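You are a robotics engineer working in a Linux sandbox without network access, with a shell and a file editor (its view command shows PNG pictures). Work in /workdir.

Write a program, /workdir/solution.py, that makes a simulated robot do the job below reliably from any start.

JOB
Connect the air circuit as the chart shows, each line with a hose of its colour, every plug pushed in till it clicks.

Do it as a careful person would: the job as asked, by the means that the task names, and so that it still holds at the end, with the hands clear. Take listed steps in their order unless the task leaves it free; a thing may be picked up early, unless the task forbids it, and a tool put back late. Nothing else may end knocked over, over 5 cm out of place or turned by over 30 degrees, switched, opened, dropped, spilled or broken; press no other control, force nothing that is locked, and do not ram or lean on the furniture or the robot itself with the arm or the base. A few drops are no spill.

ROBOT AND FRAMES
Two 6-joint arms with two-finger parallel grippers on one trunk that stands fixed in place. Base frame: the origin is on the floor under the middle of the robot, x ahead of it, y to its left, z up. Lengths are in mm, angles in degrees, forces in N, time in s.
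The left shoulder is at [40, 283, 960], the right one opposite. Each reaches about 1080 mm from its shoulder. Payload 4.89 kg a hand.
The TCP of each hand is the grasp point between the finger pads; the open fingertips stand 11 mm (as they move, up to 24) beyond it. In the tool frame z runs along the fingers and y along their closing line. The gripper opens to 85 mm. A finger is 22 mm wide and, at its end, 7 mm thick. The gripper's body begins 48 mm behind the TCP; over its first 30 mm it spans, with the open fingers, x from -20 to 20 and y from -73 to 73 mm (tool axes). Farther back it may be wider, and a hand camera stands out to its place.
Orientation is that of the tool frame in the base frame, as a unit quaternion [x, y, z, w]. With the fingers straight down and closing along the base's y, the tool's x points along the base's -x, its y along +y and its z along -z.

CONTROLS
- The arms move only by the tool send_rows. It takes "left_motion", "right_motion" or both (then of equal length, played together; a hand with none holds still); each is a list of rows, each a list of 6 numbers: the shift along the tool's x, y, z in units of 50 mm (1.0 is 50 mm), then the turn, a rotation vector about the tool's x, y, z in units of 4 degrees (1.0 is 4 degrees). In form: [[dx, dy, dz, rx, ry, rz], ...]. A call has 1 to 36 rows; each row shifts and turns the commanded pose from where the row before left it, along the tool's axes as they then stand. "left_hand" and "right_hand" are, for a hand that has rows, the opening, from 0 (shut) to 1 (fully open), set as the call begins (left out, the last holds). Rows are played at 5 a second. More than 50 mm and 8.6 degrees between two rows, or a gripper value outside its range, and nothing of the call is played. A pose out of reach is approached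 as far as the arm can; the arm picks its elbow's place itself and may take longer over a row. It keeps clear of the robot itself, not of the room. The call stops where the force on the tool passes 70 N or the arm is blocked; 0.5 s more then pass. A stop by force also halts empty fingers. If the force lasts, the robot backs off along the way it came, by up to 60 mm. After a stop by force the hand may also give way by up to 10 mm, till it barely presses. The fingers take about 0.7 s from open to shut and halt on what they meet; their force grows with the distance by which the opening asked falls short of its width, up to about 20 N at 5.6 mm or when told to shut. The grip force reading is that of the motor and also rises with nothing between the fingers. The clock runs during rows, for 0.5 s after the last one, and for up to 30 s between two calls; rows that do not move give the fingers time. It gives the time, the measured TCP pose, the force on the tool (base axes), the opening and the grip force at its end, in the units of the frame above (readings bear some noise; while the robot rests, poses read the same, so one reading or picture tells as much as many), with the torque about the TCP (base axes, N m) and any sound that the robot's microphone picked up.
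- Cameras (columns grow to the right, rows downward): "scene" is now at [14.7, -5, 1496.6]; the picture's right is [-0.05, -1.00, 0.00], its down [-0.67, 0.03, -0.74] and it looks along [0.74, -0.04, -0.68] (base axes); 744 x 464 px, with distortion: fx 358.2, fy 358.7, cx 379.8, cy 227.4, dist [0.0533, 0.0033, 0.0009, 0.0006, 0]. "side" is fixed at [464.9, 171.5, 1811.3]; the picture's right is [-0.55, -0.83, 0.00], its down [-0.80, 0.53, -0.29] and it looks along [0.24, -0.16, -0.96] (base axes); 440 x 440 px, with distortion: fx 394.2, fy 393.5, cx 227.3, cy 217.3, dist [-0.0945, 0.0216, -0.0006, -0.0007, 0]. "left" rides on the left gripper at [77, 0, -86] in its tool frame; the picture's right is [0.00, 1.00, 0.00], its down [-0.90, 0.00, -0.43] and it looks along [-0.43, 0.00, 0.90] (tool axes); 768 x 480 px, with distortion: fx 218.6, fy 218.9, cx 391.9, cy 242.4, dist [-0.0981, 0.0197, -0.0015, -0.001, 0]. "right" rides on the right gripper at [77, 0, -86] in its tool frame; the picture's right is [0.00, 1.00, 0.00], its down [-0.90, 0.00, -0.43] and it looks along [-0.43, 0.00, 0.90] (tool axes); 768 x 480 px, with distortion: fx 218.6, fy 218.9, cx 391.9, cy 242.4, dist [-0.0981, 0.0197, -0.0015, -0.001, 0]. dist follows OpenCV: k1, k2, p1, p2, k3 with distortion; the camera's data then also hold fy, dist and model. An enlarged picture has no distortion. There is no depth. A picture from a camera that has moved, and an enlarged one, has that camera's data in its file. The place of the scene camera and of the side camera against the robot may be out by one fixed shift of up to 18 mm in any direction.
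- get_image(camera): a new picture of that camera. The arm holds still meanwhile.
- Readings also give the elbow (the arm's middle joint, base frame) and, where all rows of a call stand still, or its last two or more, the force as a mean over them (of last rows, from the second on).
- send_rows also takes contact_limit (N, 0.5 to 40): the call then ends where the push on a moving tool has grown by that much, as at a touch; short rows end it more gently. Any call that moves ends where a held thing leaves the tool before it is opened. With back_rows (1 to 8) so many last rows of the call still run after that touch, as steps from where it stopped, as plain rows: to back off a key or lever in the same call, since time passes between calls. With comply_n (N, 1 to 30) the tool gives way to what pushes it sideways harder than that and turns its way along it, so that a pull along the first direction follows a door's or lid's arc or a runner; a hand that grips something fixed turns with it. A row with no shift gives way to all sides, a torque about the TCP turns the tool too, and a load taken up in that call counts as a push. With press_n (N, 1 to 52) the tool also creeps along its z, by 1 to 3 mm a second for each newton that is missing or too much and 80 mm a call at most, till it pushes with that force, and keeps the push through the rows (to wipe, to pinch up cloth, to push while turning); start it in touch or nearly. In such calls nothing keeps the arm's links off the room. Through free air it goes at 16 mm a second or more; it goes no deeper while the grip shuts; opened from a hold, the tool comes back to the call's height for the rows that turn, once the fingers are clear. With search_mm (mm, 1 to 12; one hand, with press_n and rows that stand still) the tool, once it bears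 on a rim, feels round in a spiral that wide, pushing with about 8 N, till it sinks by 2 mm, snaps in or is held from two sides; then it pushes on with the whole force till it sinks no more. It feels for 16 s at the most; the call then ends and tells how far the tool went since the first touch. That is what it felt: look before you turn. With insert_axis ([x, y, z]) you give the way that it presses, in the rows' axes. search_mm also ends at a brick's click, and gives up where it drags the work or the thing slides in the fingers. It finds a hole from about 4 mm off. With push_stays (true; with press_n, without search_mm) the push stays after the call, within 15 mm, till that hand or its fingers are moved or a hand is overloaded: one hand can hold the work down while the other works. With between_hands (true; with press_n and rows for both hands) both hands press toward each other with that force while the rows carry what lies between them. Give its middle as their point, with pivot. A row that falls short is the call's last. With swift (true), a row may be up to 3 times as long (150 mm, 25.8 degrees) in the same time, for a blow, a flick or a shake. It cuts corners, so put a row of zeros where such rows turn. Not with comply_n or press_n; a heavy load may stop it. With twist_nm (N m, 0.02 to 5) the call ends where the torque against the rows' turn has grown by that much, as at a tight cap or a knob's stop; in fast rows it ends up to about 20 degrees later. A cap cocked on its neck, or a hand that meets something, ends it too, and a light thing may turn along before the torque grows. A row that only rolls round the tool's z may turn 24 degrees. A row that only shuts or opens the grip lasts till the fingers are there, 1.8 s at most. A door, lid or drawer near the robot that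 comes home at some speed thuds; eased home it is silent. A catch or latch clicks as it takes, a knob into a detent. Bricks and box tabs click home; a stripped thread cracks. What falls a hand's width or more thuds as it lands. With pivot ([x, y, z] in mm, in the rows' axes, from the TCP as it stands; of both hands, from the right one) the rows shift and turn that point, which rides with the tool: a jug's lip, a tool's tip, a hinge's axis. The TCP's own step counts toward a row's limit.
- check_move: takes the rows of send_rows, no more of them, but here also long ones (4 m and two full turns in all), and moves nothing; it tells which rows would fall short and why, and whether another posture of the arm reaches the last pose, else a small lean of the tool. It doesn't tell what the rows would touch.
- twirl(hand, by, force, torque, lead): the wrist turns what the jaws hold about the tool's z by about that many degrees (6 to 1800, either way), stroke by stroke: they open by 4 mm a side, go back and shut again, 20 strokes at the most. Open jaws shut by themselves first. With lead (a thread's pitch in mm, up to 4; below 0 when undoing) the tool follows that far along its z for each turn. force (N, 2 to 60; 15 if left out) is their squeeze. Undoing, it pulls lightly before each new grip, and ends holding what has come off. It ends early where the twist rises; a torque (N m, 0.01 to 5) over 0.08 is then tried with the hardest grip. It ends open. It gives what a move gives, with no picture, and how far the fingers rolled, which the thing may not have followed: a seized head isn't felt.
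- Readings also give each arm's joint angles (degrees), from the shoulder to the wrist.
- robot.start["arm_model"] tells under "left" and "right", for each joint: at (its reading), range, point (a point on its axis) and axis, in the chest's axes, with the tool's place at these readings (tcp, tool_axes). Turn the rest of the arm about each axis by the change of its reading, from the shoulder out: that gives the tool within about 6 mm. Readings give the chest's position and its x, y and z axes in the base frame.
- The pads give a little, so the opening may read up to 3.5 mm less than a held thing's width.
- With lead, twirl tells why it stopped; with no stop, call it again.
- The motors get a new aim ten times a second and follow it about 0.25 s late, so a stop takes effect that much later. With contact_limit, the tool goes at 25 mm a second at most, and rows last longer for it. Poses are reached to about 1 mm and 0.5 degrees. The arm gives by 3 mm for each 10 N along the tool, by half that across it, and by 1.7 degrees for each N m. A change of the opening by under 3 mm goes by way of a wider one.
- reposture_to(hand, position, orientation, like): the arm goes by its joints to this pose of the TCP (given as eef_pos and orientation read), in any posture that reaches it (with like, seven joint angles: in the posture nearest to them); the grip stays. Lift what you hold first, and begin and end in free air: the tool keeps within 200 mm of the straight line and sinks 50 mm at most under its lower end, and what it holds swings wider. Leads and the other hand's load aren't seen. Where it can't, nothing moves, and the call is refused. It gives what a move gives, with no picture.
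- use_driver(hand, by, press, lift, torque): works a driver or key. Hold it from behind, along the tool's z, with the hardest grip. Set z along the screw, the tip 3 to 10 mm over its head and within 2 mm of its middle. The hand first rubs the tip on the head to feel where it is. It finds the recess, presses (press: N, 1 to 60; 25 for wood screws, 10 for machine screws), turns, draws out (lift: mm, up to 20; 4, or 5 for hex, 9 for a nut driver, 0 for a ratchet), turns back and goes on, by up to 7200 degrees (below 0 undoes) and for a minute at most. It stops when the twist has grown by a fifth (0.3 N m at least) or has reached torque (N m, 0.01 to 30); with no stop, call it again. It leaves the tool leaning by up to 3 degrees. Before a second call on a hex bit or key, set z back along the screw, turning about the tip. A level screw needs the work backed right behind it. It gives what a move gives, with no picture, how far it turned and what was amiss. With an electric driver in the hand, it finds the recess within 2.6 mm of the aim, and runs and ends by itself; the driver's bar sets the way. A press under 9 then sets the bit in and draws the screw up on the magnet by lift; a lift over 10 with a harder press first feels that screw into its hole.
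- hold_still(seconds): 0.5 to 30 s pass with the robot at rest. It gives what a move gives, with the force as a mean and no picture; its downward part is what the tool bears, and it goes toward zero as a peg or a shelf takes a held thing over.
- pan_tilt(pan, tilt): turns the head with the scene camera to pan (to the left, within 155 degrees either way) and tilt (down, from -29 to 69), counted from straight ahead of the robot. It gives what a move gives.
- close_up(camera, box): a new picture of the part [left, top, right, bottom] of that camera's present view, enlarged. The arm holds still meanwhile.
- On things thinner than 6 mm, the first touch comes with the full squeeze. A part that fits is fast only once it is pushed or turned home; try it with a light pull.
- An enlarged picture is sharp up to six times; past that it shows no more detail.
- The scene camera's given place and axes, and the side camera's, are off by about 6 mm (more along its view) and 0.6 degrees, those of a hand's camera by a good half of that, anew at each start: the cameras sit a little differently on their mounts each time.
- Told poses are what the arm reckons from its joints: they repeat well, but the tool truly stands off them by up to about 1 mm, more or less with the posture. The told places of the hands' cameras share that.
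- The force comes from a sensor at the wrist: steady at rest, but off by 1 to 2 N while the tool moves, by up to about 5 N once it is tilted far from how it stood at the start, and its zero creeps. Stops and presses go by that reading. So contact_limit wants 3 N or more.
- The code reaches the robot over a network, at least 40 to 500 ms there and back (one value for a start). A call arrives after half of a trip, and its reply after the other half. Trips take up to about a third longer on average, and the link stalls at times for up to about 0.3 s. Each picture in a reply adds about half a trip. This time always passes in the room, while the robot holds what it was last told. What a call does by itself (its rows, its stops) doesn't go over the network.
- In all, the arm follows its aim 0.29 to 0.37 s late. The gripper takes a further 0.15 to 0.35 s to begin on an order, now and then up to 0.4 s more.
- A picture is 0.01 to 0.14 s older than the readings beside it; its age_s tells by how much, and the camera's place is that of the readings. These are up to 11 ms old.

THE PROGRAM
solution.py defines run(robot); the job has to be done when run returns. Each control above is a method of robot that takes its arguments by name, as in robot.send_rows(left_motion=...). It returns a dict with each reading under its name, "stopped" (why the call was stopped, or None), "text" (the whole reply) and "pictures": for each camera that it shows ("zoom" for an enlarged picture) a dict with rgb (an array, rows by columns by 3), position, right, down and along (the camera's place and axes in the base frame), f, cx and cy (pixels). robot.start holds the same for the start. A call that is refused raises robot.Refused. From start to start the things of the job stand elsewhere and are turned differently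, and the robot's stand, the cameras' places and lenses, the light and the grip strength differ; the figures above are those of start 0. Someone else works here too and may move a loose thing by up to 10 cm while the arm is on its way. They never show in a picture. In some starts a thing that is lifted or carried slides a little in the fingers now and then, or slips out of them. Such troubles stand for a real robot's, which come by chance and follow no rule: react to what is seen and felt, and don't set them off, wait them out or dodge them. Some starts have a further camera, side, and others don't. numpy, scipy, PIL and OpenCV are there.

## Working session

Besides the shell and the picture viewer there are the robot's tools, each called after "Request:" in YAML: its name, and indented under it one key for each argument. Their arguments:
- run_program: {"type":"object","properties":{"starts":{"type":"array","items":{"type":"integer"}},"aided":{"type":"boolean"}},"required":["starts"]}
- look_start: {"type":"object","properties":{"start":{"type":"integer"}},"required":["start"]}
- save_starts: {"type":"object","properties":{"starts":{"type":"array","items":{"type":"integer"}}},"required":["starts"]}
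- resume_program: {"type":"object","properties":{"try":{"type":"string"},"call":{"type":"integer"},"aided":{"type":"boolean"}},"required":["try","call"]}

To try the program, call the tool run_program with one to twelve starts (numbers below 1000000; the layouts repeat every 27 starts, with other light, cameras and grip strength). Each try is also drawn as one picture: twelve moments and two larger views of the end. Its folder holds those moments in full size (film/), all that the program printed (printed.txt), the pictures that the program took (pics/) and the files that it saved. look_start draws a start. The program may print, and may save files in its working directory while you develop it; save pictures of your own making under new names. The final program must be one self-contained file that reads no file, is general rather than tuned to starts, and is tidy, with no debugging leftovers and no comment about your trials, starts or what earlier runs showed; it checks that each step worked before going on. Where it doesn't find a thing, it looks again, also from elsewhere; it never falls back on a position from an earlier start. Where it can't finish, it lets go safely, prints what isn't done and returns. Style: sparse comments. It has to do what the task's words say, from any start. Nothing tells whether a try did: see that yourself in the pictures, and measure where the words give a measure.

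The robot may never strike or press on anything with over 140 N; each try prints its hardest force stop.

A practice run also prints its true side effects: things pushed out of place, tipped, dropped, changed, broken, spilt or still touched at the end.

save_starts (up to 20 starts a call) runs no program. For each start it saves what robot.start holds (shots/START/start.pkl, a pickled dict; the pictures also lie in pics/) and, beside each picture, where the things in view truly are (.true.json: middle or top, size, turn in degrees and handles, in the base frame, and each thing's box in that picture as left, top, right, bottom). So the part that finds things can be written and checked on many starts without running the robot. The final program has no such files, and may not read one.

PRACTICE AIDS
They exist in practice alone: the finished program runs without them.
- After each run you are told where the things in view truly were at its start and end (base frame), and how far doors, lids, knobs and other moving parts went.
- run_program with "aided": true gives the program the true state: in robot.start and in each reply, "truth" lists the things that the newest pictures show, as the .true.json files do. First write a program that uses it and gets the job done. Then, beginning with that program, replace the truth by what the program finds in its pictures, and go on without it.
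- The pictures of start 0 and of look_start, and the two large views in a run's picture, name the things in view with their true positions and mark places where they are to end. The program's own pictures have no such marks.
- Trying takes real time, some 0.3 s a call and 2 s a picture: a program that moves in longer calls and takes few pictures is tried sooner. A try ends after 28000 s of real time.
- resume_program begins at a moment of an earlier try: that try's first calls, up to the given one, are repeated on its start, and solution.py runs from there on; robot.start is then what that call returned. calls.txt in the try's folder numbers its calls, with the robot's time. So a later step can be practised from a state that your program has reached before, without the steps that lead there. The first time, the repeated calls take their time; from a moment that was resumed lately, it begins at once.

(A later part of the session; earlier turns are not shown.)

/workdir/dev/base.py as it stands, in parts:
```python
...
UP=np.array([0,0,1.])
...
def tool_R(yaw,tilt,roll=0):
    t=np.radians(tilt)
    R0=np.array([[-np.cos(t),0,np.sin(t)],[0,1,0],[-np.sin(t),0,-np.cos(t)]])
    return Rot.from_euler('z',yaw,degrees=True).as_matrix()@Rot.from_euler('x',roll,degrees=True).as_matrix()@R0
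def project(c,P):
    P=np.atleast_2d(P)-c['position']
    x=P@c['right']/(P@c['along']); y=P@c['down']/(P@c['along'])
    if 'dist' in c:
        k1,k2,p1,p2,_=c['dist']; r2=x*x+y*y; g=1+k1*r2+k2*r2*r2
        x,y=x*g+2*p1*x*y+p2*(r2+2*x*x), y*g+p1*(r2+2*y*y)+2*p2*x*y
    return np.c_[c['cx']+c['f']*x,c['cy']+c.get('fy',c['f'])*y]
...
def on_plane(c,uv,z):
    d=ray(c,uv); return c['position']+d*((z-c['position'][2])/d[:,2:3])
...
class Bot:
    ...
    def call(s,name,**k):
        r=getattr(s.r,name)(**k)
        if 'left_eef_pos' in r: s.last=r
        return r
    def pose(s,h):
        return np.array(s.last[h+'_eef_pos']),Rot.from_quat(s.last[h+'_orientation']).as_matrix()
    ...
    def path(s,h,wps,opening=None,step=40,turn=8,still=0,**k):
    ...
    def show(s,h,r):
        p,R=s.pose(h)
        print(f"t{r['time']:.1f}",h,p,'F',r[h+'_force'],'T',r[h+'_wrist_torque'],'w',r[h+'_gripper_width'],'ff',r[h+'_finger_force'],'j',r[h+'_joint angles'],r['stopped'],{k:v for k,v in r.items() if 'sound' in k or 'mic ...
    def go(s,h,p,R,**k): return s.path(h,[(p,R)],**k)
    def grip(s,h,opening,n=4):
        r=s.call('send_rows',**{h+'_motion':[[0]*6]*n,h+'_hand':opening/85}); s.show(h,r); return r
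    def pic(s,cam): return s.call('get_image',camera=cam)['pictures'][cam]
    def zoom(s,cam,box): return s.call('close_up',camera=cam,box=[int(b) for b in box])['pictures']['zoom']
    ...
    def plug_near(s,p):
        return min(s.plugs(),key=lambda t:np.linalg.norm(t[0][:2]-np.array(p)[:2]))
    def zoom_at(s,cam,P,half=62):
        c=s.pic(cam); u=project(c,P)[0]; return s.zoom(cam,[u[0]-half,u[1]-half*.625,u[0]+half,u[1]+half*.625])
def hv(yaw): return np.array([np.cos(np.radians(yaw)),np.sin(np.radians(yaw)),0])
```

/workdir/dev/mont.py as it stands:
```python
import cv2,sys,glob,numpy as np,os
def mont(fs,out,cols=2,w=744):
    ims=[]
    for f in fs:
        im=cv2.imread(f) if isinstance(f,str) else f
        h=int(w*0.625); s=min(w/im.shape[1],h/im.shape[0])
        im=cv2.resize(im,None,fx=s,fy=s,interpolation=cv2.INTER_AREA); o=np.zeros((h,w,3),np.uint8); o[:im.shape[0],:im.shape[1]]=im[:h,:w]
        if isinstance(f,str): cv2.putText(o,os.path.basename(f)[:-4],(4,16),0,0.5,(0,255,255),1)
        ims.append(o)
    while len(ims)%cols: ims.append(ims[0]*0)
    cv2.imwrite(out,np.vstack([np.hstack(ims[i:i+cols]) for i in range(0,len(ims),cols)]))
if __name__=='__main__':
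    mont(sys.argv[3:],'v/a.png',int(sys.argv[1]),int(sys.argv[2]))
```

Request:
run_program:
  starts: [0]
  aided: true

```text
start 0: the program ran to its end; ended at 58 s after 42 calls; force stops 0; side effects: none; picture: runs/006_start0/film.png
truly, at the start (base frame, mm): air hose middle [772.0, -179.0, 744.0]; hose plug middle [825.0, -13.0, 747.0], turned -19.0 degrees; hose plug middle [719.0, -344.0, 747.0], turned 163.0 degrees; air hose middle [768.0, 283.0, 745.0]; hose plug middle [778.0, 455.0, 747.0], turned 1.0 degrees; hose plug middle [728.0, 115.0, 748.0], turned 158.0 degrees; air hose middle [794.0, 195.0, 745.0]; hose plug middle [872.0, 350.0, 747.0], turned -21.0 degrees; hose plug middle [694.0, 55.0, 747.0], turned 138.0 degrees; air hose middle [763.0, 43.0, 744.0]; hose plug middle [728.0, 213.0, 747.0], turned 10.0 degrees; hose plug middle [817.0, -121.0, 747.0], turned -157.0 degrees; air hose middle [730.0, -259.0, 744.0]; hose plug middle [713.0, -86.0, 747.0], turned 5.0 degrees; hose plug middle [745.0, -432.0, 747.0], turned -175.0 degrees
truly, at the end (base frame, mm): air hose middle [772.0, -179.0, 744.0]; hose plug middle [825.0, -13.0, 747.0], turned -19.0 degrees; hose plug middle [719.0, -344.0, 747.0], turned 163.0 degrees; air hose middle [759.0, 215.0, 758.0]; hose plug middle [842.0, 250.0, 778.0], turned -91.0 degrees; hose plug middle [709.0, 84.0, 747.0], turned -42.0 degrees; air hose middle [795.0, 195.0, 745.0]; hose plug middle [872.0, 350.0, 747.0], turned -21.0 degrees; hose plug middle [696.0, 53.0, 748.0], turned 136.0 degrees; air hose middle [763.0, 43.0, 744.0]; hose plug middle [728.0, 213.0, 747.0], turned 10.0 degrees; hose plug middle [817.0, -121.0, 747.0], turned -157.0 degrees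; air hose middle [730.0, -259.0, 744.0]; hose plug middle [713.0, -86.0, 747.0], turned 5.0 degrees; hose plug middle [745.0, -432.0, 747.0], turned -175.0 degrees
, -0.07] w 14.8 ff 19.3 j [2.9, 45.6, 0.0, 84.1, 144.7, 90.8, 3.1] None {}
t28.9 left [819.9 251.6 799.3] F [-3.2, -0.3, -0.8] T [-0.13, -0.13, -0.1] w 14.8 ff 19.7 j [2.8, 46.0, 0.0, 83.0, 143.4, 90.7, 2.9] None {}
t31.1 left [821.  251.1 798.4] F [-3.6, -0.9, -2.1] T [-0.12, 0.0, -0.12] w 14.8 ff 20.1 j [2.8, 46.0, 0.0, 83.4, 144.6, 90.5, 2.3] None {}
t32.8 left [823.5 250.3 798.5] F [-4.2, -5.7, -3.1] T [-0.09, 0.09, -0.23] w 15.1 ff 19.6 j [2.9, 46.3, 0.0, 82.7, 144.0, 90.7, 2.8] None {}
t34.4 left [825.9 250.5 799.1] F [-4.5, -6.0, -3.5] T [-0.22, 0.17, -0.28] w 15.1 ff 20.0 j [2.8, 46.5, 0.0, 82.2, 143.6, 90.6, 2.7] None {}
t36.6 left [826.7 250.7 799.6] F [-6.7, -7.5, -2.9] T [-0.29, 0.11, -0.35] w 15.1 ff 19.8 j [2.8, 46.6, 0.0, 82.0, 143.5, 90.4, 2.5] None {}
t38.3 left [828.4 251.1 799.9] F [-11.1, -9.4, -1.5] T [-0.31, 0.21, -0.38] w 15.1 ff 19.6 j [2.8, 46.8, 0.0, 81.4, 142.9, 90.8, 2.3] None {}
t39.9 left [832.2 250.7 799.5] F [-12.4, -10.6, -0.4] T [-0.27, 0.16, -0.34] w 15.1 ff 18.8 j [2.8, 47.2, 0.0, 80.9, 143.1, 90.7, 2.9] None {}
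t41.5 left [832.3 250.9 799.4] F [-15.3, -11.6, 0.0] T [-0.34, 0.18, -0.37] w 15.1 ff 19.9 j [2.8, 47.2, 0.0, 80.8, 142.9, 90.5, 2.8] None {}
t43.1 left [834.1 251.  799.1] F [-19.8, -13.3, 0.1] T [-0.4, 0.22, -0.36] w 15.1 ff 19.4 j [2.8, 47.5, 0.0, 80.3, 142.7, 90.6, 2.4] None {}
t44.8 left [837.6 250.5 799.7] F [-23.3, -15.2, 1.1] T [-0.46, 0.39, -0.4] w 14.8 ff 19.8 j [2.8, 47.9, 0.0, 79.3, 141.8, 90.6, 2.5] None {}
t46.4 left [837.7 250.5 799.7] F [-28.7, -16.5, 1.5] T [-0.49, 0.45, -0.57] w 14.8 ff 19.9 j [2.7, 47.9, 0.0, 79.3, 141.7, 90.5, 2.5] None {}
(array([842., 251., 778.]), -2.0, 89)
t50.7 left [837.6 250.1 799.8] F [-0.9, 1.3, -0.1] T [-0.16, -0.15, -0.02] w 27.7 ff 0.0 j [2.7, 47.7, 0.0, 79.5, 141.8, 90.3, 2.5] None {}
t52.1 left [844.4 257.  879.9] F [0.1, 0.5, -0.7] T [-0.06, -0.02, -0.06] w 27.7 ff 0.0 j [2.7, 42.1, 0.0, 77.1, 135.4, 91.8, 3.3] None {}
t55.6 left [ 550.3  400.3 1000.1] F [-0.1, 0.9, -0.1] T [-0.08, -0.02, -0.04] w 27.7 ff 0.0 j [-15.8, -5.5, 0.0, 121.7, 130.2, 85.6, -15.7] None {}
[(array([825., -13., 747.]), 71.0, 90), (array([ 719., -344.,  747.]), 253.0, 88), (array([842., 250., 778.]), -1.0, 89), (array([709.,  84., 747.]), 48.0, 90), (array([872., 350., 747.]), 69.0, 90), (array([696.,  53., 748.]), 226.0, 89), (array([728., 213., 747.]), 100.0, 90), (array([ 817., -121.,  747.]), -67.0, 88), (array([713., -86., 747.]), 95.0, 90), (array([ 745., -432.,  747.]), -85.0, 90)]
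```

```bash
cd /workdir && head -14 runs/006_start0/printed.txt | cut -c1-150; ls runs/006_start0/pics/*zoom.png | wc -l;  python3 dev/mont.py 3 560 runs/006_start0/pics/*zoom.png
```

```text
t1.9 right [ 500.1 -400.  1050.1] F [1.1, -0.1, 0.5] T [-0.01, 0.15, 0.01] w 85.3 ff 0.0 j [-15.3, -8.5, 0.0, 111.5, 103.0, 89.7, -15.1] None {}
t6.0 left [777.2 446.  805.8] F [-0.2, -0.4, 0.0] T [0.06, -0.07, -0.02] w 30.2 ff 0.0 j [-7.8, 43.3, 0.0, 83.1, 128.0, 104.9, 83.0] None {}
t8.4 left [778.8 444.9 766.5] F [0.2, -0.3, 0.2] T [0.03, 0.0, 0.02] w 30.2 ff 0.1 j [-7.7, 46.8, 0.0, 83.7, 132.3, 104.8, 83.1] None {}
t11.5 left [778.8 445.  766.9] F [-0.3, -1.2, 0.9] T [0.21, -0.07, -0.01] w 14.8 ff 20.0 j [-7.7, 46.7, 0.0, 83.7, 132.3, 104.8, 83.1] None {}
t13.9 left [778.  445.4 825.9] F [-0.2, -0.6, 0.2] T [0.08, -0.06, -0.05] w 14.8 ff 20.1 j [-7.8, 41.8, 0.0, 82.4, 126.0, 104.8, 83.1] None {}
(array([778., 456., 806.]), 91.0, 90)
t19.3 left [806.9 251.6 799. ] F [-0.2, 1.1, -0.3] T [-0.09, -0.05, -0.06] w 14.8 ff 20.0 j [2.8, 44.6, 0.0, 86.3, 145.9, 90.7, 2.6] None {}
(array([818., 252., 780.]), -1.0, 90)
t23.4 left [813.6 251.2 799.4] F [-0.4, 0.4, -0.1] T [0.0, -0.1, -0.03] w 14.8 ff 19.5 j [2.8, 45.2, 0.0, 84.9, 145.2, 90.7, 2.6] None {}
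t25.7 left [816.4 251.4 799.3] F [-1.2, 1.1, 0.1] T [-0.08, -0.16, -0.05] w 14.8 ff 19.6 j [2.8, 45.5, 0.0, 84.3, 144.9, 90.7, 2.6] None {}
t27.3 left [817.5 251.4 799.2] F [-0.6, 1.1, -0.3] T [-0.09, -0.09, -0.07] w 14.8 ff 19.3 j [2.9, 45.6, 0.0, 84.1, 144.7, 90.8, 3.1] None {}
t28.9 left [819.9 251.6 799.3] F [-3.2, -0.3, -0.8] T [-0.13, -0.13, -0.1] w 14.8 ff 19.7 j [2.8, 46.0, 0.0, 83.0, 143.4, 90.7, 2.9] None {}
t31.1 left [821.  251.1 798.4] F [-3.6, -0.9, -2.1] T [-0.12, 0.0, -0.12] w 14.8 ff 20.1 j [2.8, 46.0, 0.0, 83.4, 144.6, 90.5, 2.3] None {}
t32.8 left [823.5 250.3 798.5] F [-4.2, -5.7, -3.1] T [-0.09, 0.09, -0.23] w 15.1 ff 19.6 j [2.9, 46.3, 0.0, 82.7, 144.0, 90.7, 2.8] None {}
11
```

View /workdir/v/a.png

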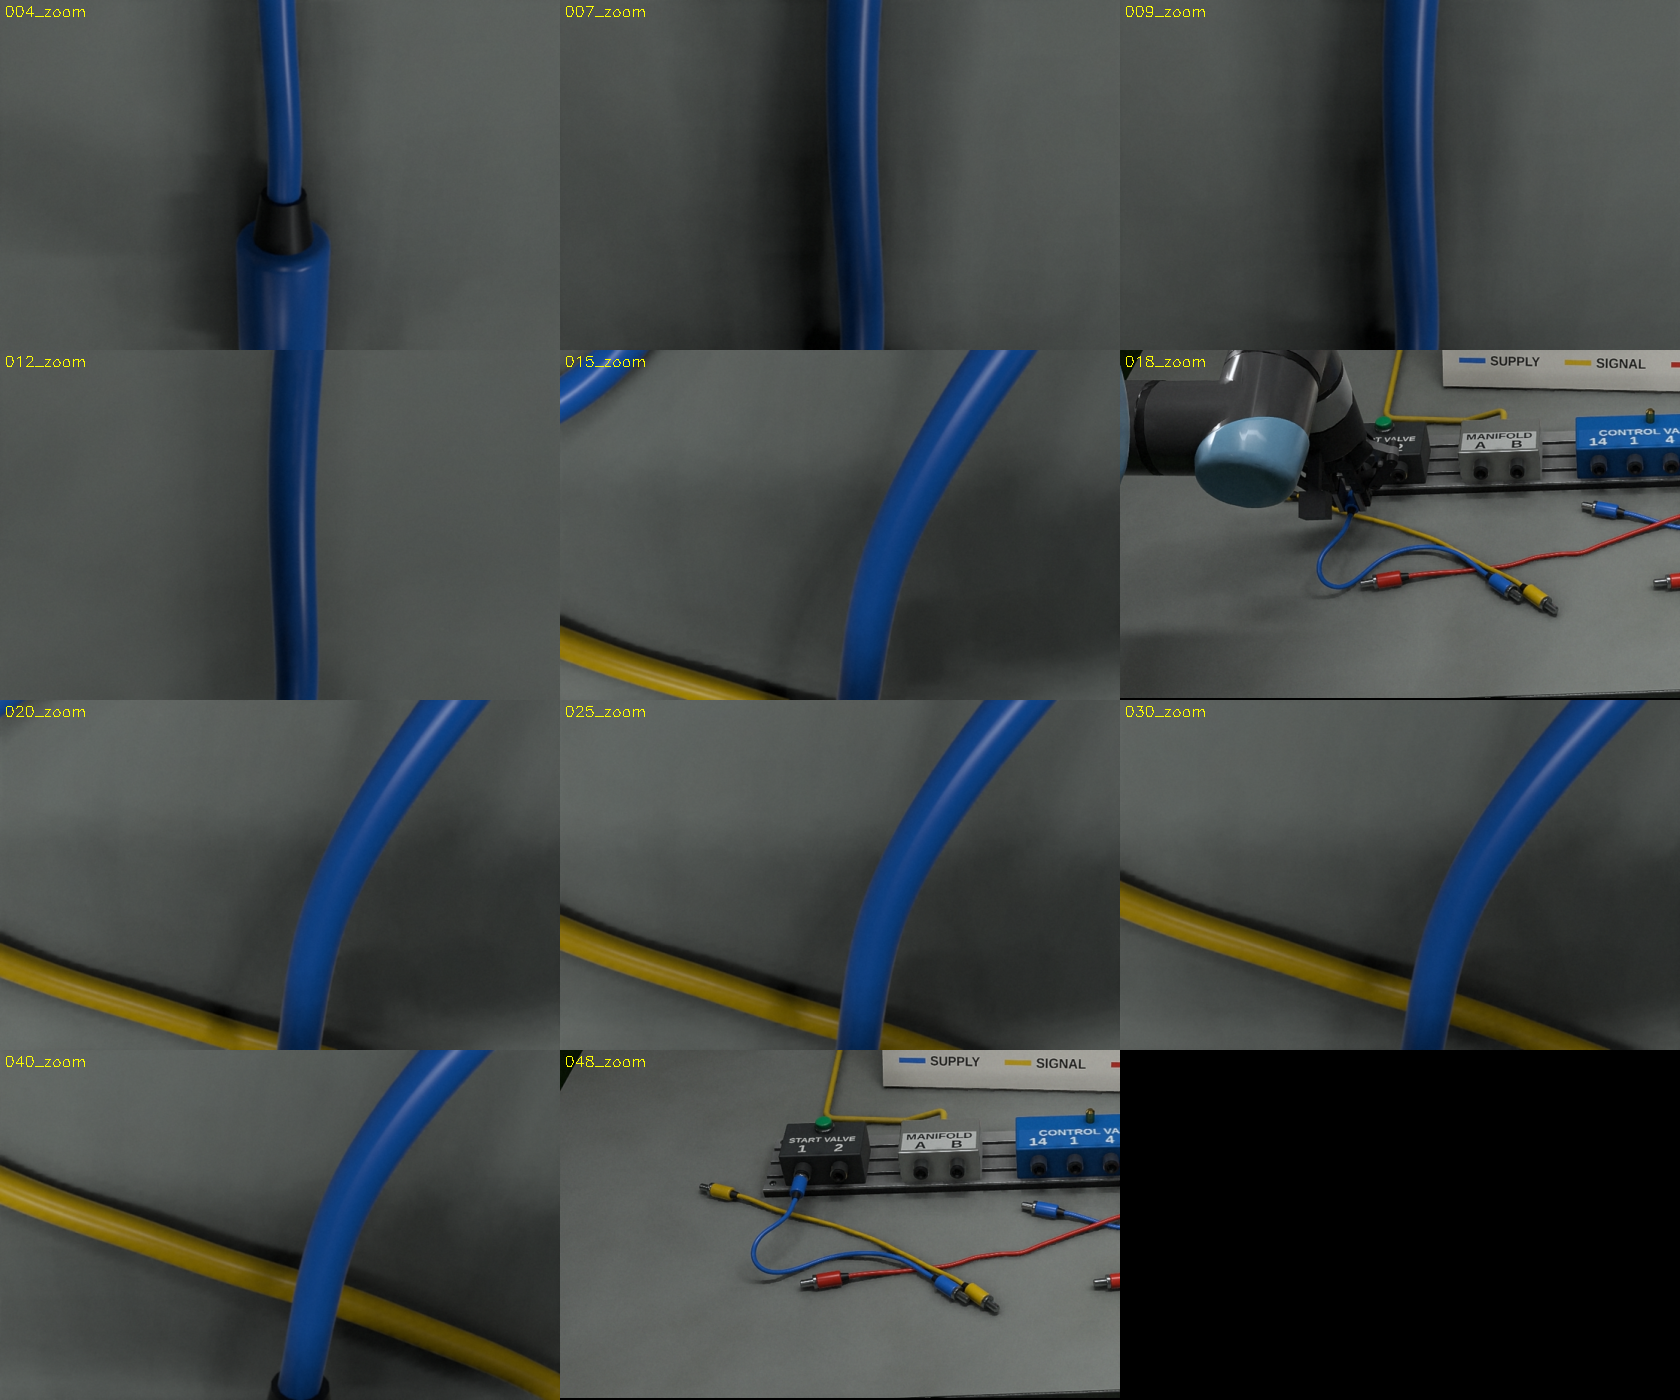

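```bash
cd /workdir && python3 - <<'E'
s=open('dev/base.py').read()
s=s.replace("{k:v for k,v in r.items() if 'sound' in k or 'mic' in k})","[l for l in r['text'].split('\\n') if not l.startswith(('left','right','time','chest','head'))])")
s=s.replace("'j',r[h+'_joint angles'],","")
open('dev/base.py','w').write(s)
E
cat dev/base.py > solution.py; cat >> solution.py <<'E'
def run(robot):
    b=Bot(robot); h='left'; TILT=15; G=np.array([0,0,20.]); BOX=[328,245,456,325]
    b.go('right',[500,-400,1050],tool_R(0,0))
    def pick(p):
        c,yaw,_=b.plug_near(p)
        R=tool_R(yaw,TILT); s=c-4.5*hv(yaw); s[2]=747
        b.go(h,s-R@G+40*UP,R,opening=30)
        b.go(h,s-R@G,R,step=10)
        b.zoom(h,BOX)
        b.grip(h,0,5)
        b.go(h,s-R@G+60*UP,R,step=15)
        b.zoom(h,BOX); print(b.plug_near(s))
    pick([778,455])
    port=np.array([853,250,778.]); R=tool_R(-1,TILT); ax=R.T@hv(-1)
    b.path(h,[(port-[100,0,-30]-R@G,R),(port-[29+5,0,0]-R@G,R)],step=20)
    b.zoom(h,BOX); print(b.plug_near(port))
    for i in range(12):
        r=b.call('send_rows',left_motion=[list(ax*2/50)+[0,0,0]]+[[0]*6]*2); b.show(h,r)
        if i in(2,): b.zoom(h,BOX)
    print(b.plug_near(port))
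    for i in range(6):
        r=b.call('send_rows',left_motion=[list(ax*1.5/50)+[0,0,0]]+[[0]*6]*2); b.show(h,r)
        if r['left_force'][0]<-35: break
    b.zoom(h,BOX); print(b.plug_near(port))
    for i in range(8):
        r=b.call('send_rows',left_motion=[list(-ax*1.5/50)+[0,0,0]]+[[0]*6]*2); b.show(h,r)
        if r['left_force'][0]>8: break
    print(b.plug_near(port))
    b.grip(h,28)
    p,R=b.pose(h); b.go(h,p+80*UP,R)
    pick([709,84])
    port=np.array([852,120,778.]); R=tool_R(-1,TILT); ax=R.T@hv(-1)
    b.path(h,[(port-[100,0,-30]-R@G,R),(port-[29+5,0,0]-R@G,R)],step=20)
    b.zoom(h,BOX); print(b.plug_near(port))
    r=b.call('send_rows',left_motion=[[0]*6]*10,press_n=25,search_mm=4,insert_axis=list(ax)); b.show(h,r)
    b.zoom(h,BOX); print(b.plug_near(port))
    b.grip(h,28)
    p,R=b.pose(h); b.go(h,p+80*UP,R)
    b.go(h,[550,400,1000],R)
    b.zoom_at('scene',port-[60,-60,0],62)
E
```

```text
(no output)
```

Request:
run_program:
  starts: [0]
  aided: true

```text
start 0: the program ran to its end; ended at 111 s after 64 calls; force stops 0; side effects: none; picture: runs/007_start0/film.png
truly, at the start (base frame, mm): air hose middle [772.0, -179.0, 744.0]; hose plug middle [825.0, -13.0, 747.0], turned -19.0 degrees; hose plug middle [719.0, -344.0, 747.0], turned 163.0 degrees; air hose middle [768.0, 283.0, 745.0]; hose plug middle [778.0, 455.0, 747.0], turned 1.0 degrees; hose plug middle [728.0, 115.0, 748.0], turned 158.0 degrees; air hose middle [794.0, 195.0, 745.0]; hose plug middle [872.0, 350.0, 747.0], turned -21.0 degrees; hose plug middle [694.0, 55.0, 747.0], turned 138.0 degrees; air hose middle [763.0, 43.0, 744.0]; hose plug middle [728.0, 213.0, 747.0], turned 10.0 degrees; hose plug middle [817.0, -121.0,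 747.0], turned -157.0 degrees; air hose middle [730.0, -259.0, 744.0]; hose plug middle [713.0, -86.0, 747.0], turned 5.0 degrees; hose plug middle [745.0, -432.0, 747.0], turned -175.0 degrees
truly, at the end (base frame, mm): air hose middle [772.0, -179.0, 744.0]; hose plug middle [825.0, -13.0, 747.0], turned -19.0 degrees; hose plug middle [719.0, -344.0, 747.0], turned 163.0 degrees; air hose middle [814.0, 188.0, 765.0]; hose plug middle [841.0, 250.0, 778.0], turned -92.0 degrees; hose plug middle [839.0, 90.0, 759.0], turned -29.0 degrees; air hose middle [855.0, 183.0, 746.0]; hose plug middle [869.0, 351.0, 747.0], turned 175.0 degrees; hose plug middle [785.0, 104.0, 748.0], turned -164.0 degrees; air hose middle [763.0, 43.0, 744.0]; hose plug middle [728.0, 213.0, 747.0], turned 10.0 degrees; hose plug middle [817.0, -121.0, 747.0], turned -158.0 degrees; air hose middle [730.0, -259.0, 744.0]; hose plug middle [713.0, -86.0, 747.0], turned 5.0 degrees; hose plug middle [745.0, -432.0, 747.0], turned -175.0 degrees
9.9 797.5] F [-21.6, 3.2, 3.7] T [-0.08, 0.24, 0.05] w 14.8 ff 20.0 None []
t49.9 left [838.3 250.1 797.5] F [-27.0, 3.7, 4.3] T [-0.04, 0.29, 0.15] w 14.8 ff 19.7 None []
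(array([843., 250., 778.]), -1.0, 90)
t52.7 left [838.3 250.1 797.4] F [-23.6, 2.8, 3.9] T [0.02, 0.27, 0.14] w 14.8 ff 20.3 None []
t54.3 left [838.2 250.1 797.3] F [-17.4, 2.3, 2.8] T [-0.04, 0.14, 0.13] w 14.8 ff 20.0 None []
t55.9 left [838.1 250.1 797.3] F [-14.2, 1.5, 1.8] T [0.05, 0.09, 0.12] w 14.8 ff 19.1 None []
t57.6 left [837.7 250.2 797.1] F [-8.8, 1.9, 0.5] T [-0.06, 0.08, 0.06] w 14.8 ff 19.3 None []
t59.2 left [837.6 250.3 797.1] F [-4.3, 1.6, -0.3] T [-0.11, 0.05, 0.0] w 14.8 ff 19.3 None []
t61.0 left [837.1 250.1 797. ] F [-1.0, 1.1, -0.8] T [-0.07, -0.03, -0.08] w 14.8 ff 20.0 None []
t62.6 left [837.1 250.2 796.9] F [3.2, 0.6, -2.8] T [-0.09, -0.06, -0.13] w 14.8 ff 19.7 None []
t64.2 left [836.1 250.  796.9] F [7.6, -0.5, -3.4] T [-0.08, -0.12, -0.07] w 14.8 ff 19.7 None []
(array([841., 250., 777.]), -3.0, 92)
t67.7 left [836.1 250.  796.9] F [-0.2, 0.9, -0.1] T [-0.11, -0.06, -0.04] w 27.7 ff 0.1 None []
t69.1 left [835.  249.9 877.7] F [-0.3, 0.8, -0.5] T [-0.1, -0.08, -0.05] w 27.7 ff 0.1 None []
t72.1 left [703.7  77.7 805.3] F [-0.8, 1.1, 0.1] T [-0.14, -0.12, -0.07] w 29.5 ff 0.0 None []
t74.0 left [704.8  78.1 766.7] F [-0.3, 0.1, -0.3] T [0.0, -0.09, -0.02] w 29.5 ff 0.7 None []
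t81.4 left [705.   77.8 768.3] F [0.0, 0.5, 3.2] T [-0.05, -0.08, -0.03] w 22.7 ff 19.2 None []
t83.3 left [704.4  78.4 823.8] F [-1.2, 0.5, 0.0] T [-0.08, -0.17, -0.08] w 22.3 ff 19.7 None []
(array([705.,  86., 803.]), 46.0, 90)
t87.7 left [812.9 119.6 798.5] F [-2.8, 0.5, 0.7] T [-0.1, -0.09, -0.02] w 22.3 ff 19.6 None []
(array([818., 123., 779.]), 10.0, 78)
t101.7 left [840.5 118.  794.6] F [-1.6, 0.5, 0.4] T [-0.09, 0.0, 0.0] w 14.4 ff 20.4 stopped in row 10 (left hand): it sank and bears again, or is held from two sides; the commanded pose is now the measured one ['the left tool went since the first touch: [10.6, -0.6, -4.4]', 'stopped in row 10 (left hand): it sank and bears again, or is held from two sides; the commanded pose is now the measured one']
(array([837., 118., 777.]), 41.0, 48)
t105.2 left [841.2 117.9 794.9] F [-0.7, 0.7, -0.2] T [-0.11, -0.08, -0.01] w 28.4 ff 0.4 None []
t106.6 left [840.7 118.1 873.7] F [0.0, 0.9, -0.9] T [-0.1, -0.05, -0.03] w 28.4 ff 0.0 None []
t109.8 left [549.2 400.2 999.1] F [0.5, 0.2, -1.1] T [-0.01, 0.04, -0.02] w 28.4 ff 0.0 None []
```

```bash
cd /workdir && d=$(ls -d runs/* | tail -1); head -36 $d/printed.txt | cut -c1-250;  python3 dev/mont.py 3 560 $d/pics/*zoom.png
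```

```text
t1.9 right [ 500.2 -400.4 1050. ] F [1.1, 0.2, 0.5] T [-0.05, 0.15, 0.0] w 85.3 ff 0.0 None []
t6.0 left [777.2 446.3 805.9] F [-0.4, -0.5, 0.5] T [0.07, -0.11, -0.02] w 30.2 ff 0.0 None []
t7.8 left [778.3 444.3 767.1] F [-0.3, 0.2, 0.3] T [-0.02, -0.08, -0.01] w 30.2 ff 0.1 None []
t10.8 left [778.4 444.5 766.8] F [-0.2, -0.5, 0.4] T [0.08, -0.06, -0.01] w 14.8 ff 19.6 None []
t12.7 left [778.3 445.4 825.7] F [0.1, 0.3, -0.5] T [-0.02, -0.01, -0.02] w 14.8 ff 20.1 None []
(array([778., 456., 806.]), 91.0, 90)
t18.1 left [813.2 250.1 797.5] F [-0.9, 0.4, 0.2] T [-0.02, -0.11, -0.03] w 14.8 ff 20.0 None []
(array([824., 250., 778.]), -1.0, 90)
t20.9 left [815.  250.1 797.3] F [-0.3, 0.4, -0.7] T [-0.03, -0.14, -0.03] w 14.8 ff 19.5 None []
t22.6 left [817.5 250.3 797.4] F [-0.5, 1.0, -0.5] T [-0.07, -0.08, -0.05] w 14.8 ff 19.9 None []
t24.2 left [819.6 250.1 797.2] F [-0.1, 1.3, -0.3] T [-0.14, -0.07, -0.07] w 14.8 ff 19.7 None []
t26.4 left [821.4 250.2 797.5] F [-1.8, 1.1, 0.7] T [-0.07, -0.02, -0.05] w 14.8 ff 19.9 None []
t28.1 left [822.5 250.1 797.6] F [-3.1, 1.5, 0.8] T [-0.11, 0.02, -0.05] w 14.8 ff 20.1 None []
t29.7 left [824.9 250.2 797.4] F [-3.3, 1.4, 0.8] T [-0.09, -0.03, -0.05] w 14.8 ff 19.8 None []
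t31.3 left [826.1 250.  797.7] F [-6.0, 1.2, 1.3] T [-0.05, 0.03, -0.02] w 14.8 ff 20.4 None []
t33.0 left [826.8 249.9 797.7] F [-8.2, 0.8, 1.5] T [0.06, 0.09, 0.01] w 14.8 ff 20.2 None []
t34.6 left [829.  250.  797.4] F [-8.0, 1.0, 0.5] T [0.01, 0.08, 0.0] w 14.8 ff 20.0 None []
t36.2 left [830.7 250.  797.3] F [-7.9, 1.2, 1.8] T [0.01, 0.08, 0.01] w 14.8 ff 19.7 None ['heard: snap']
t37.9 left [832.  249.9 797.2] F [-11.4, 2.1, 2.3] T [-0.07, 0.1, -0.01] w 14.8 ff 19.4 None []
t39.5 left [832.2 249.9 797.4] F [-17.0, 2.4, 2.5] T [-0.06, 0.24, 0.05] w 14.8 ff 20.0 None []
(array([843., 250., 778.]), -1.0, 91)
t41.7 left [832.9 249.8 797.8] F [-19.5, 2.3, 3.0] T [0.0, 0.3, 0.07] w 14.8 ff 19.6 None []
t43.4 left [834.3 249.8 797.5] F [-19.5, 2.4, 2.8] T [0.01, 0.23, 0.07] w 14.8 ff 19.5 None []
t45.0 left [835.8 249.8 797.7] F [-19.4, 2.3, 3.2] T [0.03, 0.19, 0.08] w 14.8 ff 19.7 None []
t46.6 left [837.2 249.5 797.5] F [-18.9, 3.0, 3.0] T [-0.05, 0.25, 0.07] w 14.8 ff 19.6 None []
t48.2 left [838.1 249.9 797.5] F [-21.6, 3.2, 3.7] T [-0.08, 0.24, 0.05] w 14.8 ff 20.0 None []
t49.9 left [838.3 250.1 797.5] F [-27.0, 3.7, 4.3] T [-0.04, 0.29, 0.15] w 14.8 ff 19.7 None []
(array([843., 250., 778.]), -1.0, 90)
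t52.7 left [838.3 250.1 797.4] F [-23.6, 2.8, 3.9] T [0.02, 0.27, 0.14] w 14.8 ff 20.3 None []
t54.3 left [838.2 250.1 797.3] F [-17.4, 2.3, 2.8] T [-0.04, 0.14, 0.13] w 14.8 ff 20.0 None []
t55.9 left [838.1 250.1 797.3] F [-14.2, 1.5, 1.8] T [0.05, 0.09, 0.12] w 14.8 ff 19.1 None []
t57.6 left [837.7 250.2 797.1] F [-8.8, 1.9, 0.5] T [-0.06, 0.08, 0.06] w 14.8 ff 19.3 None []
t59.2 left [837.6 250.3 797.1] F [-4.3, 1.6, -0.3] T [-0.11, 0.05, 0.0] w 14.8 ff 19.3 None []
t61.0 left [837.1 250.1 797. ] F [-1.0, 1.1, -0.8] T [-0.07, -0.03, -0.08] w 14.8 ff 20.0 None []
t62.6 left [837.1 250.2 796.9] F [3.2, 0.6, -2.8] T [-0.09, -0.06, -0.13] w 14.8 ff 19.7 None []
t64.2 left [836.1 250.  796.9] F [7.6, -0.5, -3.4] T [-0.08, -0.12, -0.07] w 14.8 ff 19.7 None []
```

View /workdir/v/a.png

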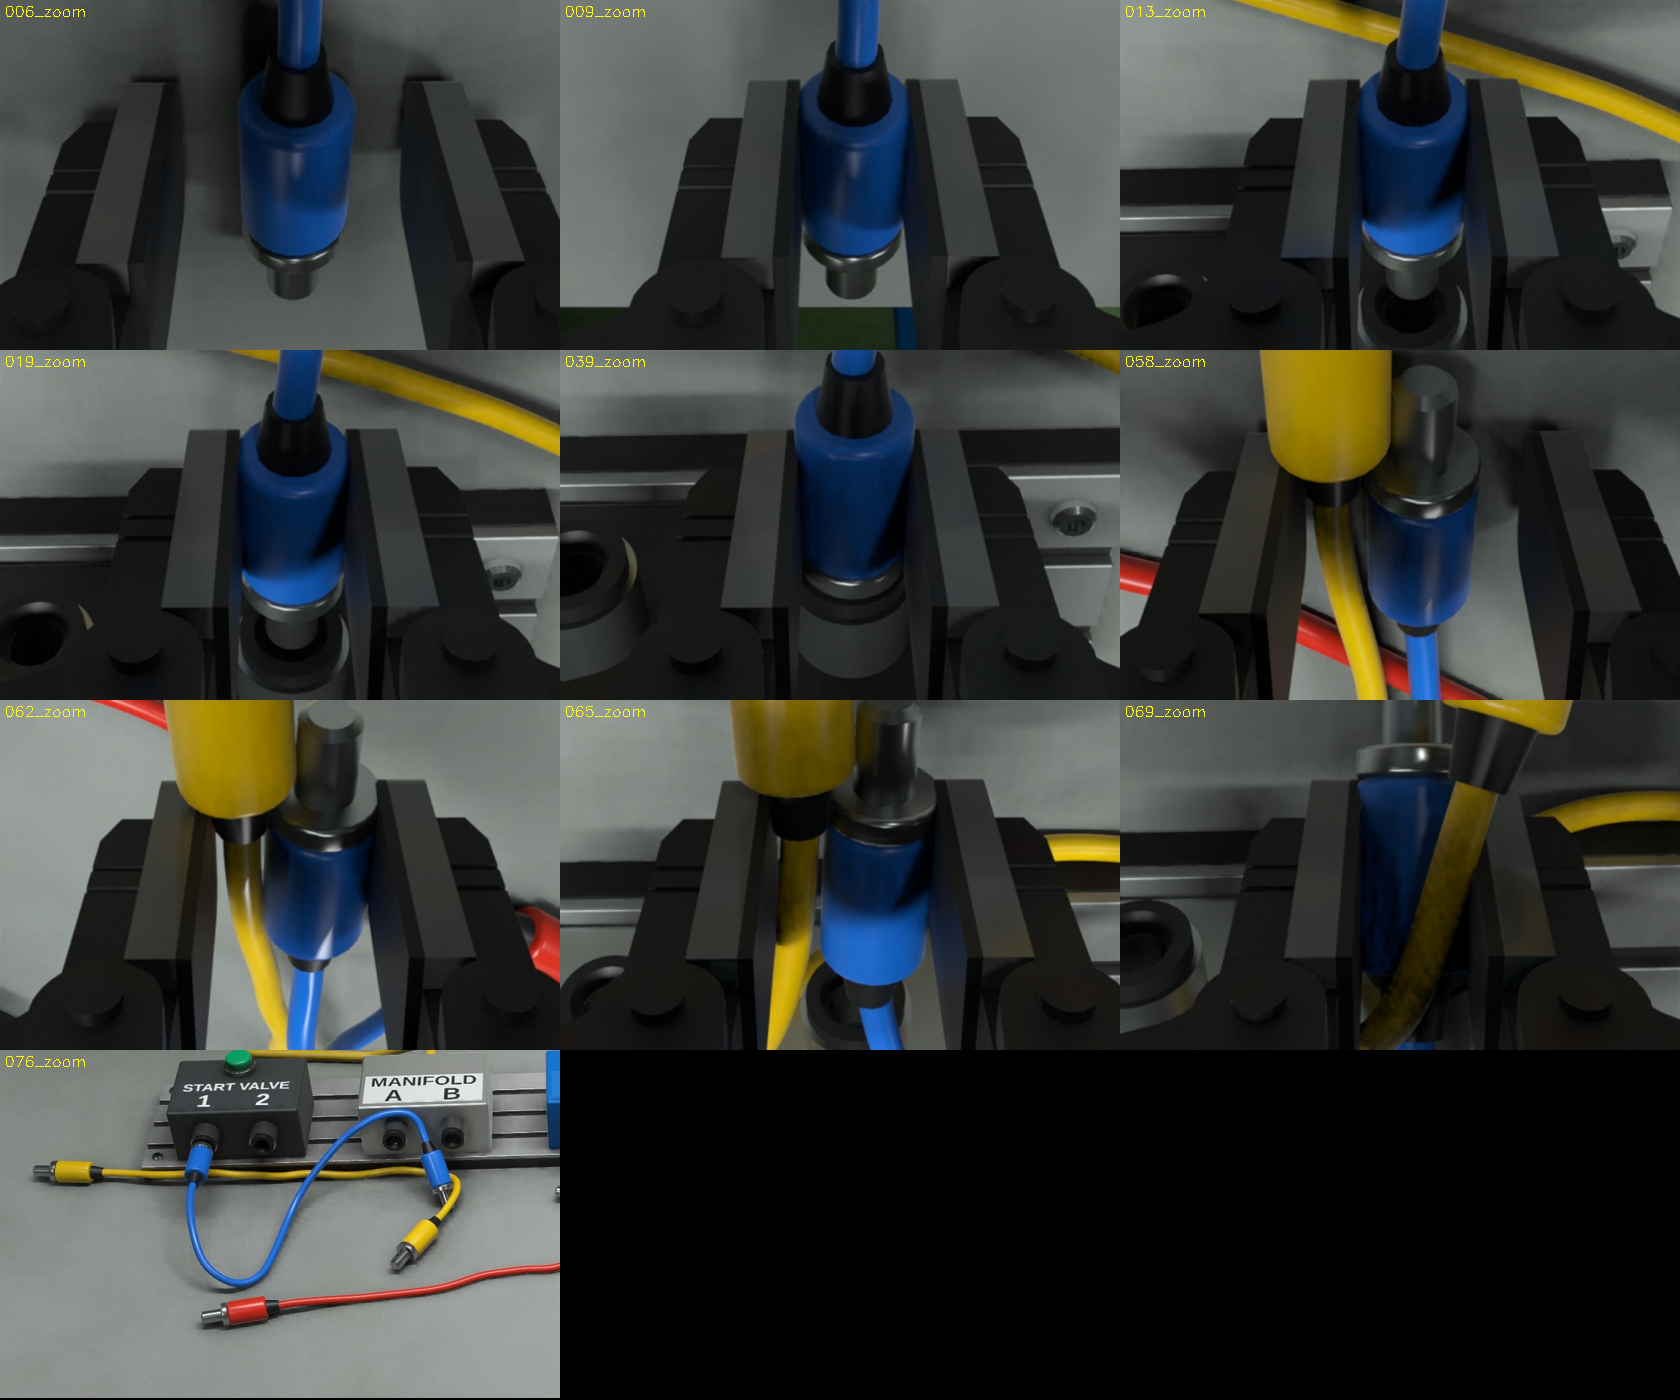

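```bash
cd /workdir && cat dev/base.py > solution.py; cat >> solution.py <<'E'
def run(robot):
    b=Bot(robot); b.show=lambda *a:None; D={}
    rows={}
    for h,sg in(('left',1),('right',-1)):
        p,R=b.pose(h); rows[h]=b.rows(p,R,np.array([450,520*sg,1020.]),tool_R(0,0),step=20)
    n=max(map(len,rows.values()))
    b.call('send_rows',**{h+'_motion':r+[[0]*6]*(n-len(r)) for h,r in rows.items()})
    c=b.pic('scene'); D['scene']=c
    hsv=cv2.cvtColor(c['rgb'],cv2.COLOR_RGB2HSV)
    m=((abs(hsv[...,0].astype(int)-105)<10)&(hsv[...,1]>150)&(hsv[...,2]>50)).astype(np.uint8)
    m=cv2.morphologyEx(cv2.morphologyEx(m,cv2.MORPH_CLOSE,np.ones((3,3))),cv2.MORPH_OPEN,np.ones((5,5)))
    n,lab,st,ce=cv2.connectedComponentsWithStats(m)
    P=on_plane(c,ce,790); ok=[i for i in range(1,n) if 750<P[i,0]<1100 and abs(P[i,1])<300]
    i=max(ok,key=lambda i:st[i,4]); O=P[i]-[35,0,12]; print('blue',O)
    def zbox(pts):
        u=project(c,np.array(pts)); return b.zoom('scene',[*np.clip(u.min(0),0,None),*u.max(0)])
    D['chart']=zbox([O+[150,230,-40],O+[150,-230,-40],O+[330,260,260],O+[330,-260,260]])
    D['rail']=zbox([O+[-30,400,-40],O+[-30,-420,-40],O+[100,400,40],O+[100,-420,40]])
    for k,sg in(('hl',1),('hr',-1)):
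        D[k]=zbox([[O[0]-330,O[1]+sg*640,740],[O[0]-330,O[1]-sg*40,740],[O[0]+60,O[1]+sg*640,800],[O[0]+60,O[1]-sg*40,800]])
    for h,ys in(('left',(240,40)),('right',(-20,-200))):
        b.go(h,[O[0]-200,O[1]+ys[0],900],tool_R(0,0),opening=26)
        D[h+'f']=b.zoom(h,[328,245,456,325])
        b.grip(h,85)
        for j,y in enumerate(ys):
            b.go(h,O+[-30,y,65],tool_R(0,15))
            D[h+str(j)]=b.zoom(h,[264,175,520,335]); D[h+str(j)]['tcp']=b.pose(h)
        b.go(h,[450,520*(1 if h=='left' else -1),1020],tool_R(0,0))
    pickle.dump(D,open('D.pkl','wb'))
E
```

```text
(no output)
```

Request:
run_program:
  starts: [0,1,2]

```text
start 0: the program ran to its end; ended at 44 s after 22 calls; force stops 0; side effects: none; picture: runs/008_start0/film.png
truly, at the start (base frame, mm): air hose middle [772.0, -179.0, 744.0]; hose plug middle [825.0, -13.0, 747.0], turned -19.0 degrees; hose plug middle [719.0, -344.0, 747.0], turned 163.0 degrees; air hose middle [768.0, 283.0, 745.0]; hose plug middle [778.0, 455.0, 747.0], turned 1.0 degrees; hose plug middle [728.0, 115.0, 748.0], turned 158.0 degrees; air hose middle [794.0, 195.0, 745.0]; hose plug middle [872.0, 350.0, 747.0], turned -21.0 degrees; hose plug middle [694.0, 55.0, 747.0], turned 138.0 degrees; air hose middle [763.0, 43.0, 744.0]; hose plug middle [728.0, 213.0, 747.0], turned 10.0 degrees; hose plug middle [817.0, -121.0, 747.0], turned -157.0 degrees; air hose middle [730.0, -259.0, 744.0]; hose plug middle [713.0, -86.0, 747.0], turned 5.0 degrees; hose plug middle [745.0, -432.0, 747.0], turned -175.0 degrees
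truly, at the end (base frame, mm): air hose middle [772.0, -179.0, 744.0]; hose plug middle [825.0, -13.0, 747.0], turned -19.0 degrees; hose plug middle [719.0, -344.0, 747.0], turned 163.0 degrees; air hose middle [768.0, 283.0, 745.0]; hose plug middle [778.0, 455.0, 747.0], turned 1.0 degrees; hose plug middle [728.0, 115.0, 748.0], turned 158.0 degrees; air hose middle [794.0, 195.0, 745.0]; hose plug middle [872.0, 350.0, 747.0], turned -21.0 degrees; hose plug middle [694.0, 55.0, 747.0], turned 138.0 degrees; air hose middle [763.0, 43.0, 744.0]; hose plug middle [728.0, 213.0, 747.0], turned 10.0 degrees; hose plug middle [817.0, -121.0, 747.0], turned -157.0 degrees; air hose middle [730.0, -259.0, 744.0]; hose plug middle [713.0, -86.0, 747.0], turned 5.0 degrees; hose plug middle [745.0, -432.0, 747.0], turned -175.0 degrees
blue [874.1 -80.  778. ]

start 1: the program ran to its end; ended at 34 s after 22 calls; force stops 0; side effects: none; picture: runs/008_start1/film.png
truly, at the start (base frame, mm): air hose middle [624.0, -177.0, 744.0]; hose plug middle [625.0, -4.0, 747.0], turned -1.0 degrees; hose plug middle [621.0, -351.0, 747.0], turned 179.0 degrees; air hose middle [752.0, 273.0, 744.0]; hose plug middle [724.0, 443.0, 747.0], turned 15.0 degrees; hose plug middle [745.0, 101.0, 747.0], turned 171.0 degrees; air hose middle [820.0, 164.0, 744.0]; hose plug middle [833.0, 337.0, 747.0], turned -5.0 degrees; hose plug middle [804.0, -9.0, 747.0], turned 175.0 degrees; air hose middle [730.0, 210.0, 744.0]; hose plug middle [762.0, 381.0, 747.0], turned -12.0 degrees; hose plug middle [706.0, 38.0, 747.0], turned 170.0 degrees; air hose middle [696.0, -237.0, 744.0]; hose plug middle [719.0, -65.0, 747.0], turned -8.0 degrees; hose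 plug middle [671.0, -409.0, 747.0], turned 172.0 degrees
truly, at the end (base frame, mm): air hose middle [624.0, -177.0, 744.0]; hose plug middle [625.0, -4.0, 747.0], turned -1.0 degrees; hose plug middle [621.0, -351.0, 747.0], turned 179.0 degrees; air hose middle [752.0, 273.0, 744.0]; hose plug middle [724.0, 443.0, 747.0], turned 15.0 degrees; hose plug middle [745.0, 101.0, 747.0], turned 171.0 degrees; air hose middle [820.0, 164.0, 744.0]; hose plug middle [833.0, 337.0, 747.0], turned -5.0 degrees; hose plug middle [804.0, -9.0, 747.0], turned 175.0 degrees; air hose middle [730.0, 210.0, 744.0]; hose plug middle [762.0, 381.0, 747.0], turned -12.0 degrees; hose plug middle [706.0, 38.0, 747.0], turned 170.0 degrees; air hose middle [696.0, -237.0, 744.0]; hose plug middle [719.0, -65.0, 747.0], turned -8.0 degrees; hose plug middle [671.0, -409.0, 747.0], turned 172.0 degrees
blue [860.8 -68.8 778. ]

start 2: the program ran to its end; ended at 32 s after 22 calls; force stops 0; side effects: none; picture: runs/008_start2/film.png
truly, at the start (base frame, mm): air hose middle [799.0, -297.0, 744.0]; hose plug middle [774.0, -126.0, 747.0], turned 8.0 degrees; hose plug middle [822.0, -469.0, 747.0], turned -172.0 degrees; air hose middle [638.0, 139.0, 744.0]; hose plug middle [618.0, 311.0, 747.0], turned 7.0 degrees; hose plug middle [661.0, -33.0, 747.0], turned -173.0 degrees; air hose middle [843.0, 268.0, 744.0]; hose plug middle [873.0, 439.0, 747.0], turned -10.0 degrees; hose plug middle [810.0, 98.0, 747.0], turned 170.0 degrees; air hose middle [697.0, 252.0, 744.0]; hose plug middle [700.0, 426.0, 747.0], turned -1.0 degrees; hose plug middle [697.0, 79.0, 747.0], turned 179.0 degrees; air hose middle [634.0, -139.0, 744.0]; hose plug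 middle [620.0, 34.0, 747.0], turned 4.0 degrees; hose plug middle [646.0, -312.0, 747.0], turned -176.0 degrees
truly, at the end (base frame, mm): air hose middle [799.0, -297.0, 744.0]; hose plug middle [774.0, -126.0, 747.0], turned 8.0 degrees; hose plug middle [822.0, -469.0, 747.0], turned -172.0 degrees; air hose middle [638.0, 139.0, 744.0]; hose plug middle [618.0, 311.0, 747.0], turned 7.0 degrees; hose plug middle [661.0, -33.0, 747.0], turned -173.0 degrees; air hose middle [843.0, 268.0, 744.0]; hose plug middle [873.0, 439.0, 747.0], turned -10.0 degrees; hose plug middle [810.0, 98.0, 747.0], turned 170.0 degrees; air hose middle [697.0, 252.0, 744.0]; hose plug middle [700.0, 426.0, 747.0], turned -1.0 degrees; hose plug middle [697.0, 79.0, 747.0], turned 179.0 degrees; air hose middle [634.0, -139.0, 744.0]; hose plug middle [620.0, 34.0, 747.0], turned 4.0 degrees; hose plug middle [646.0, -312.0, 747.0], turned -176.0 degrees
blue [863.2 -36.5 778. ]
```

```bash
cd /workdir; d=$(ls -d runs/* | tail -2|head -1); ls $d;  python3 dev/mont.py 3 560 $d/pics/00[1-9]*.png $d/pics/0[1-9]*.png
```

```text
D.pkl
calls.txt
film
film.png
pics
printed.txt
solution.py
```

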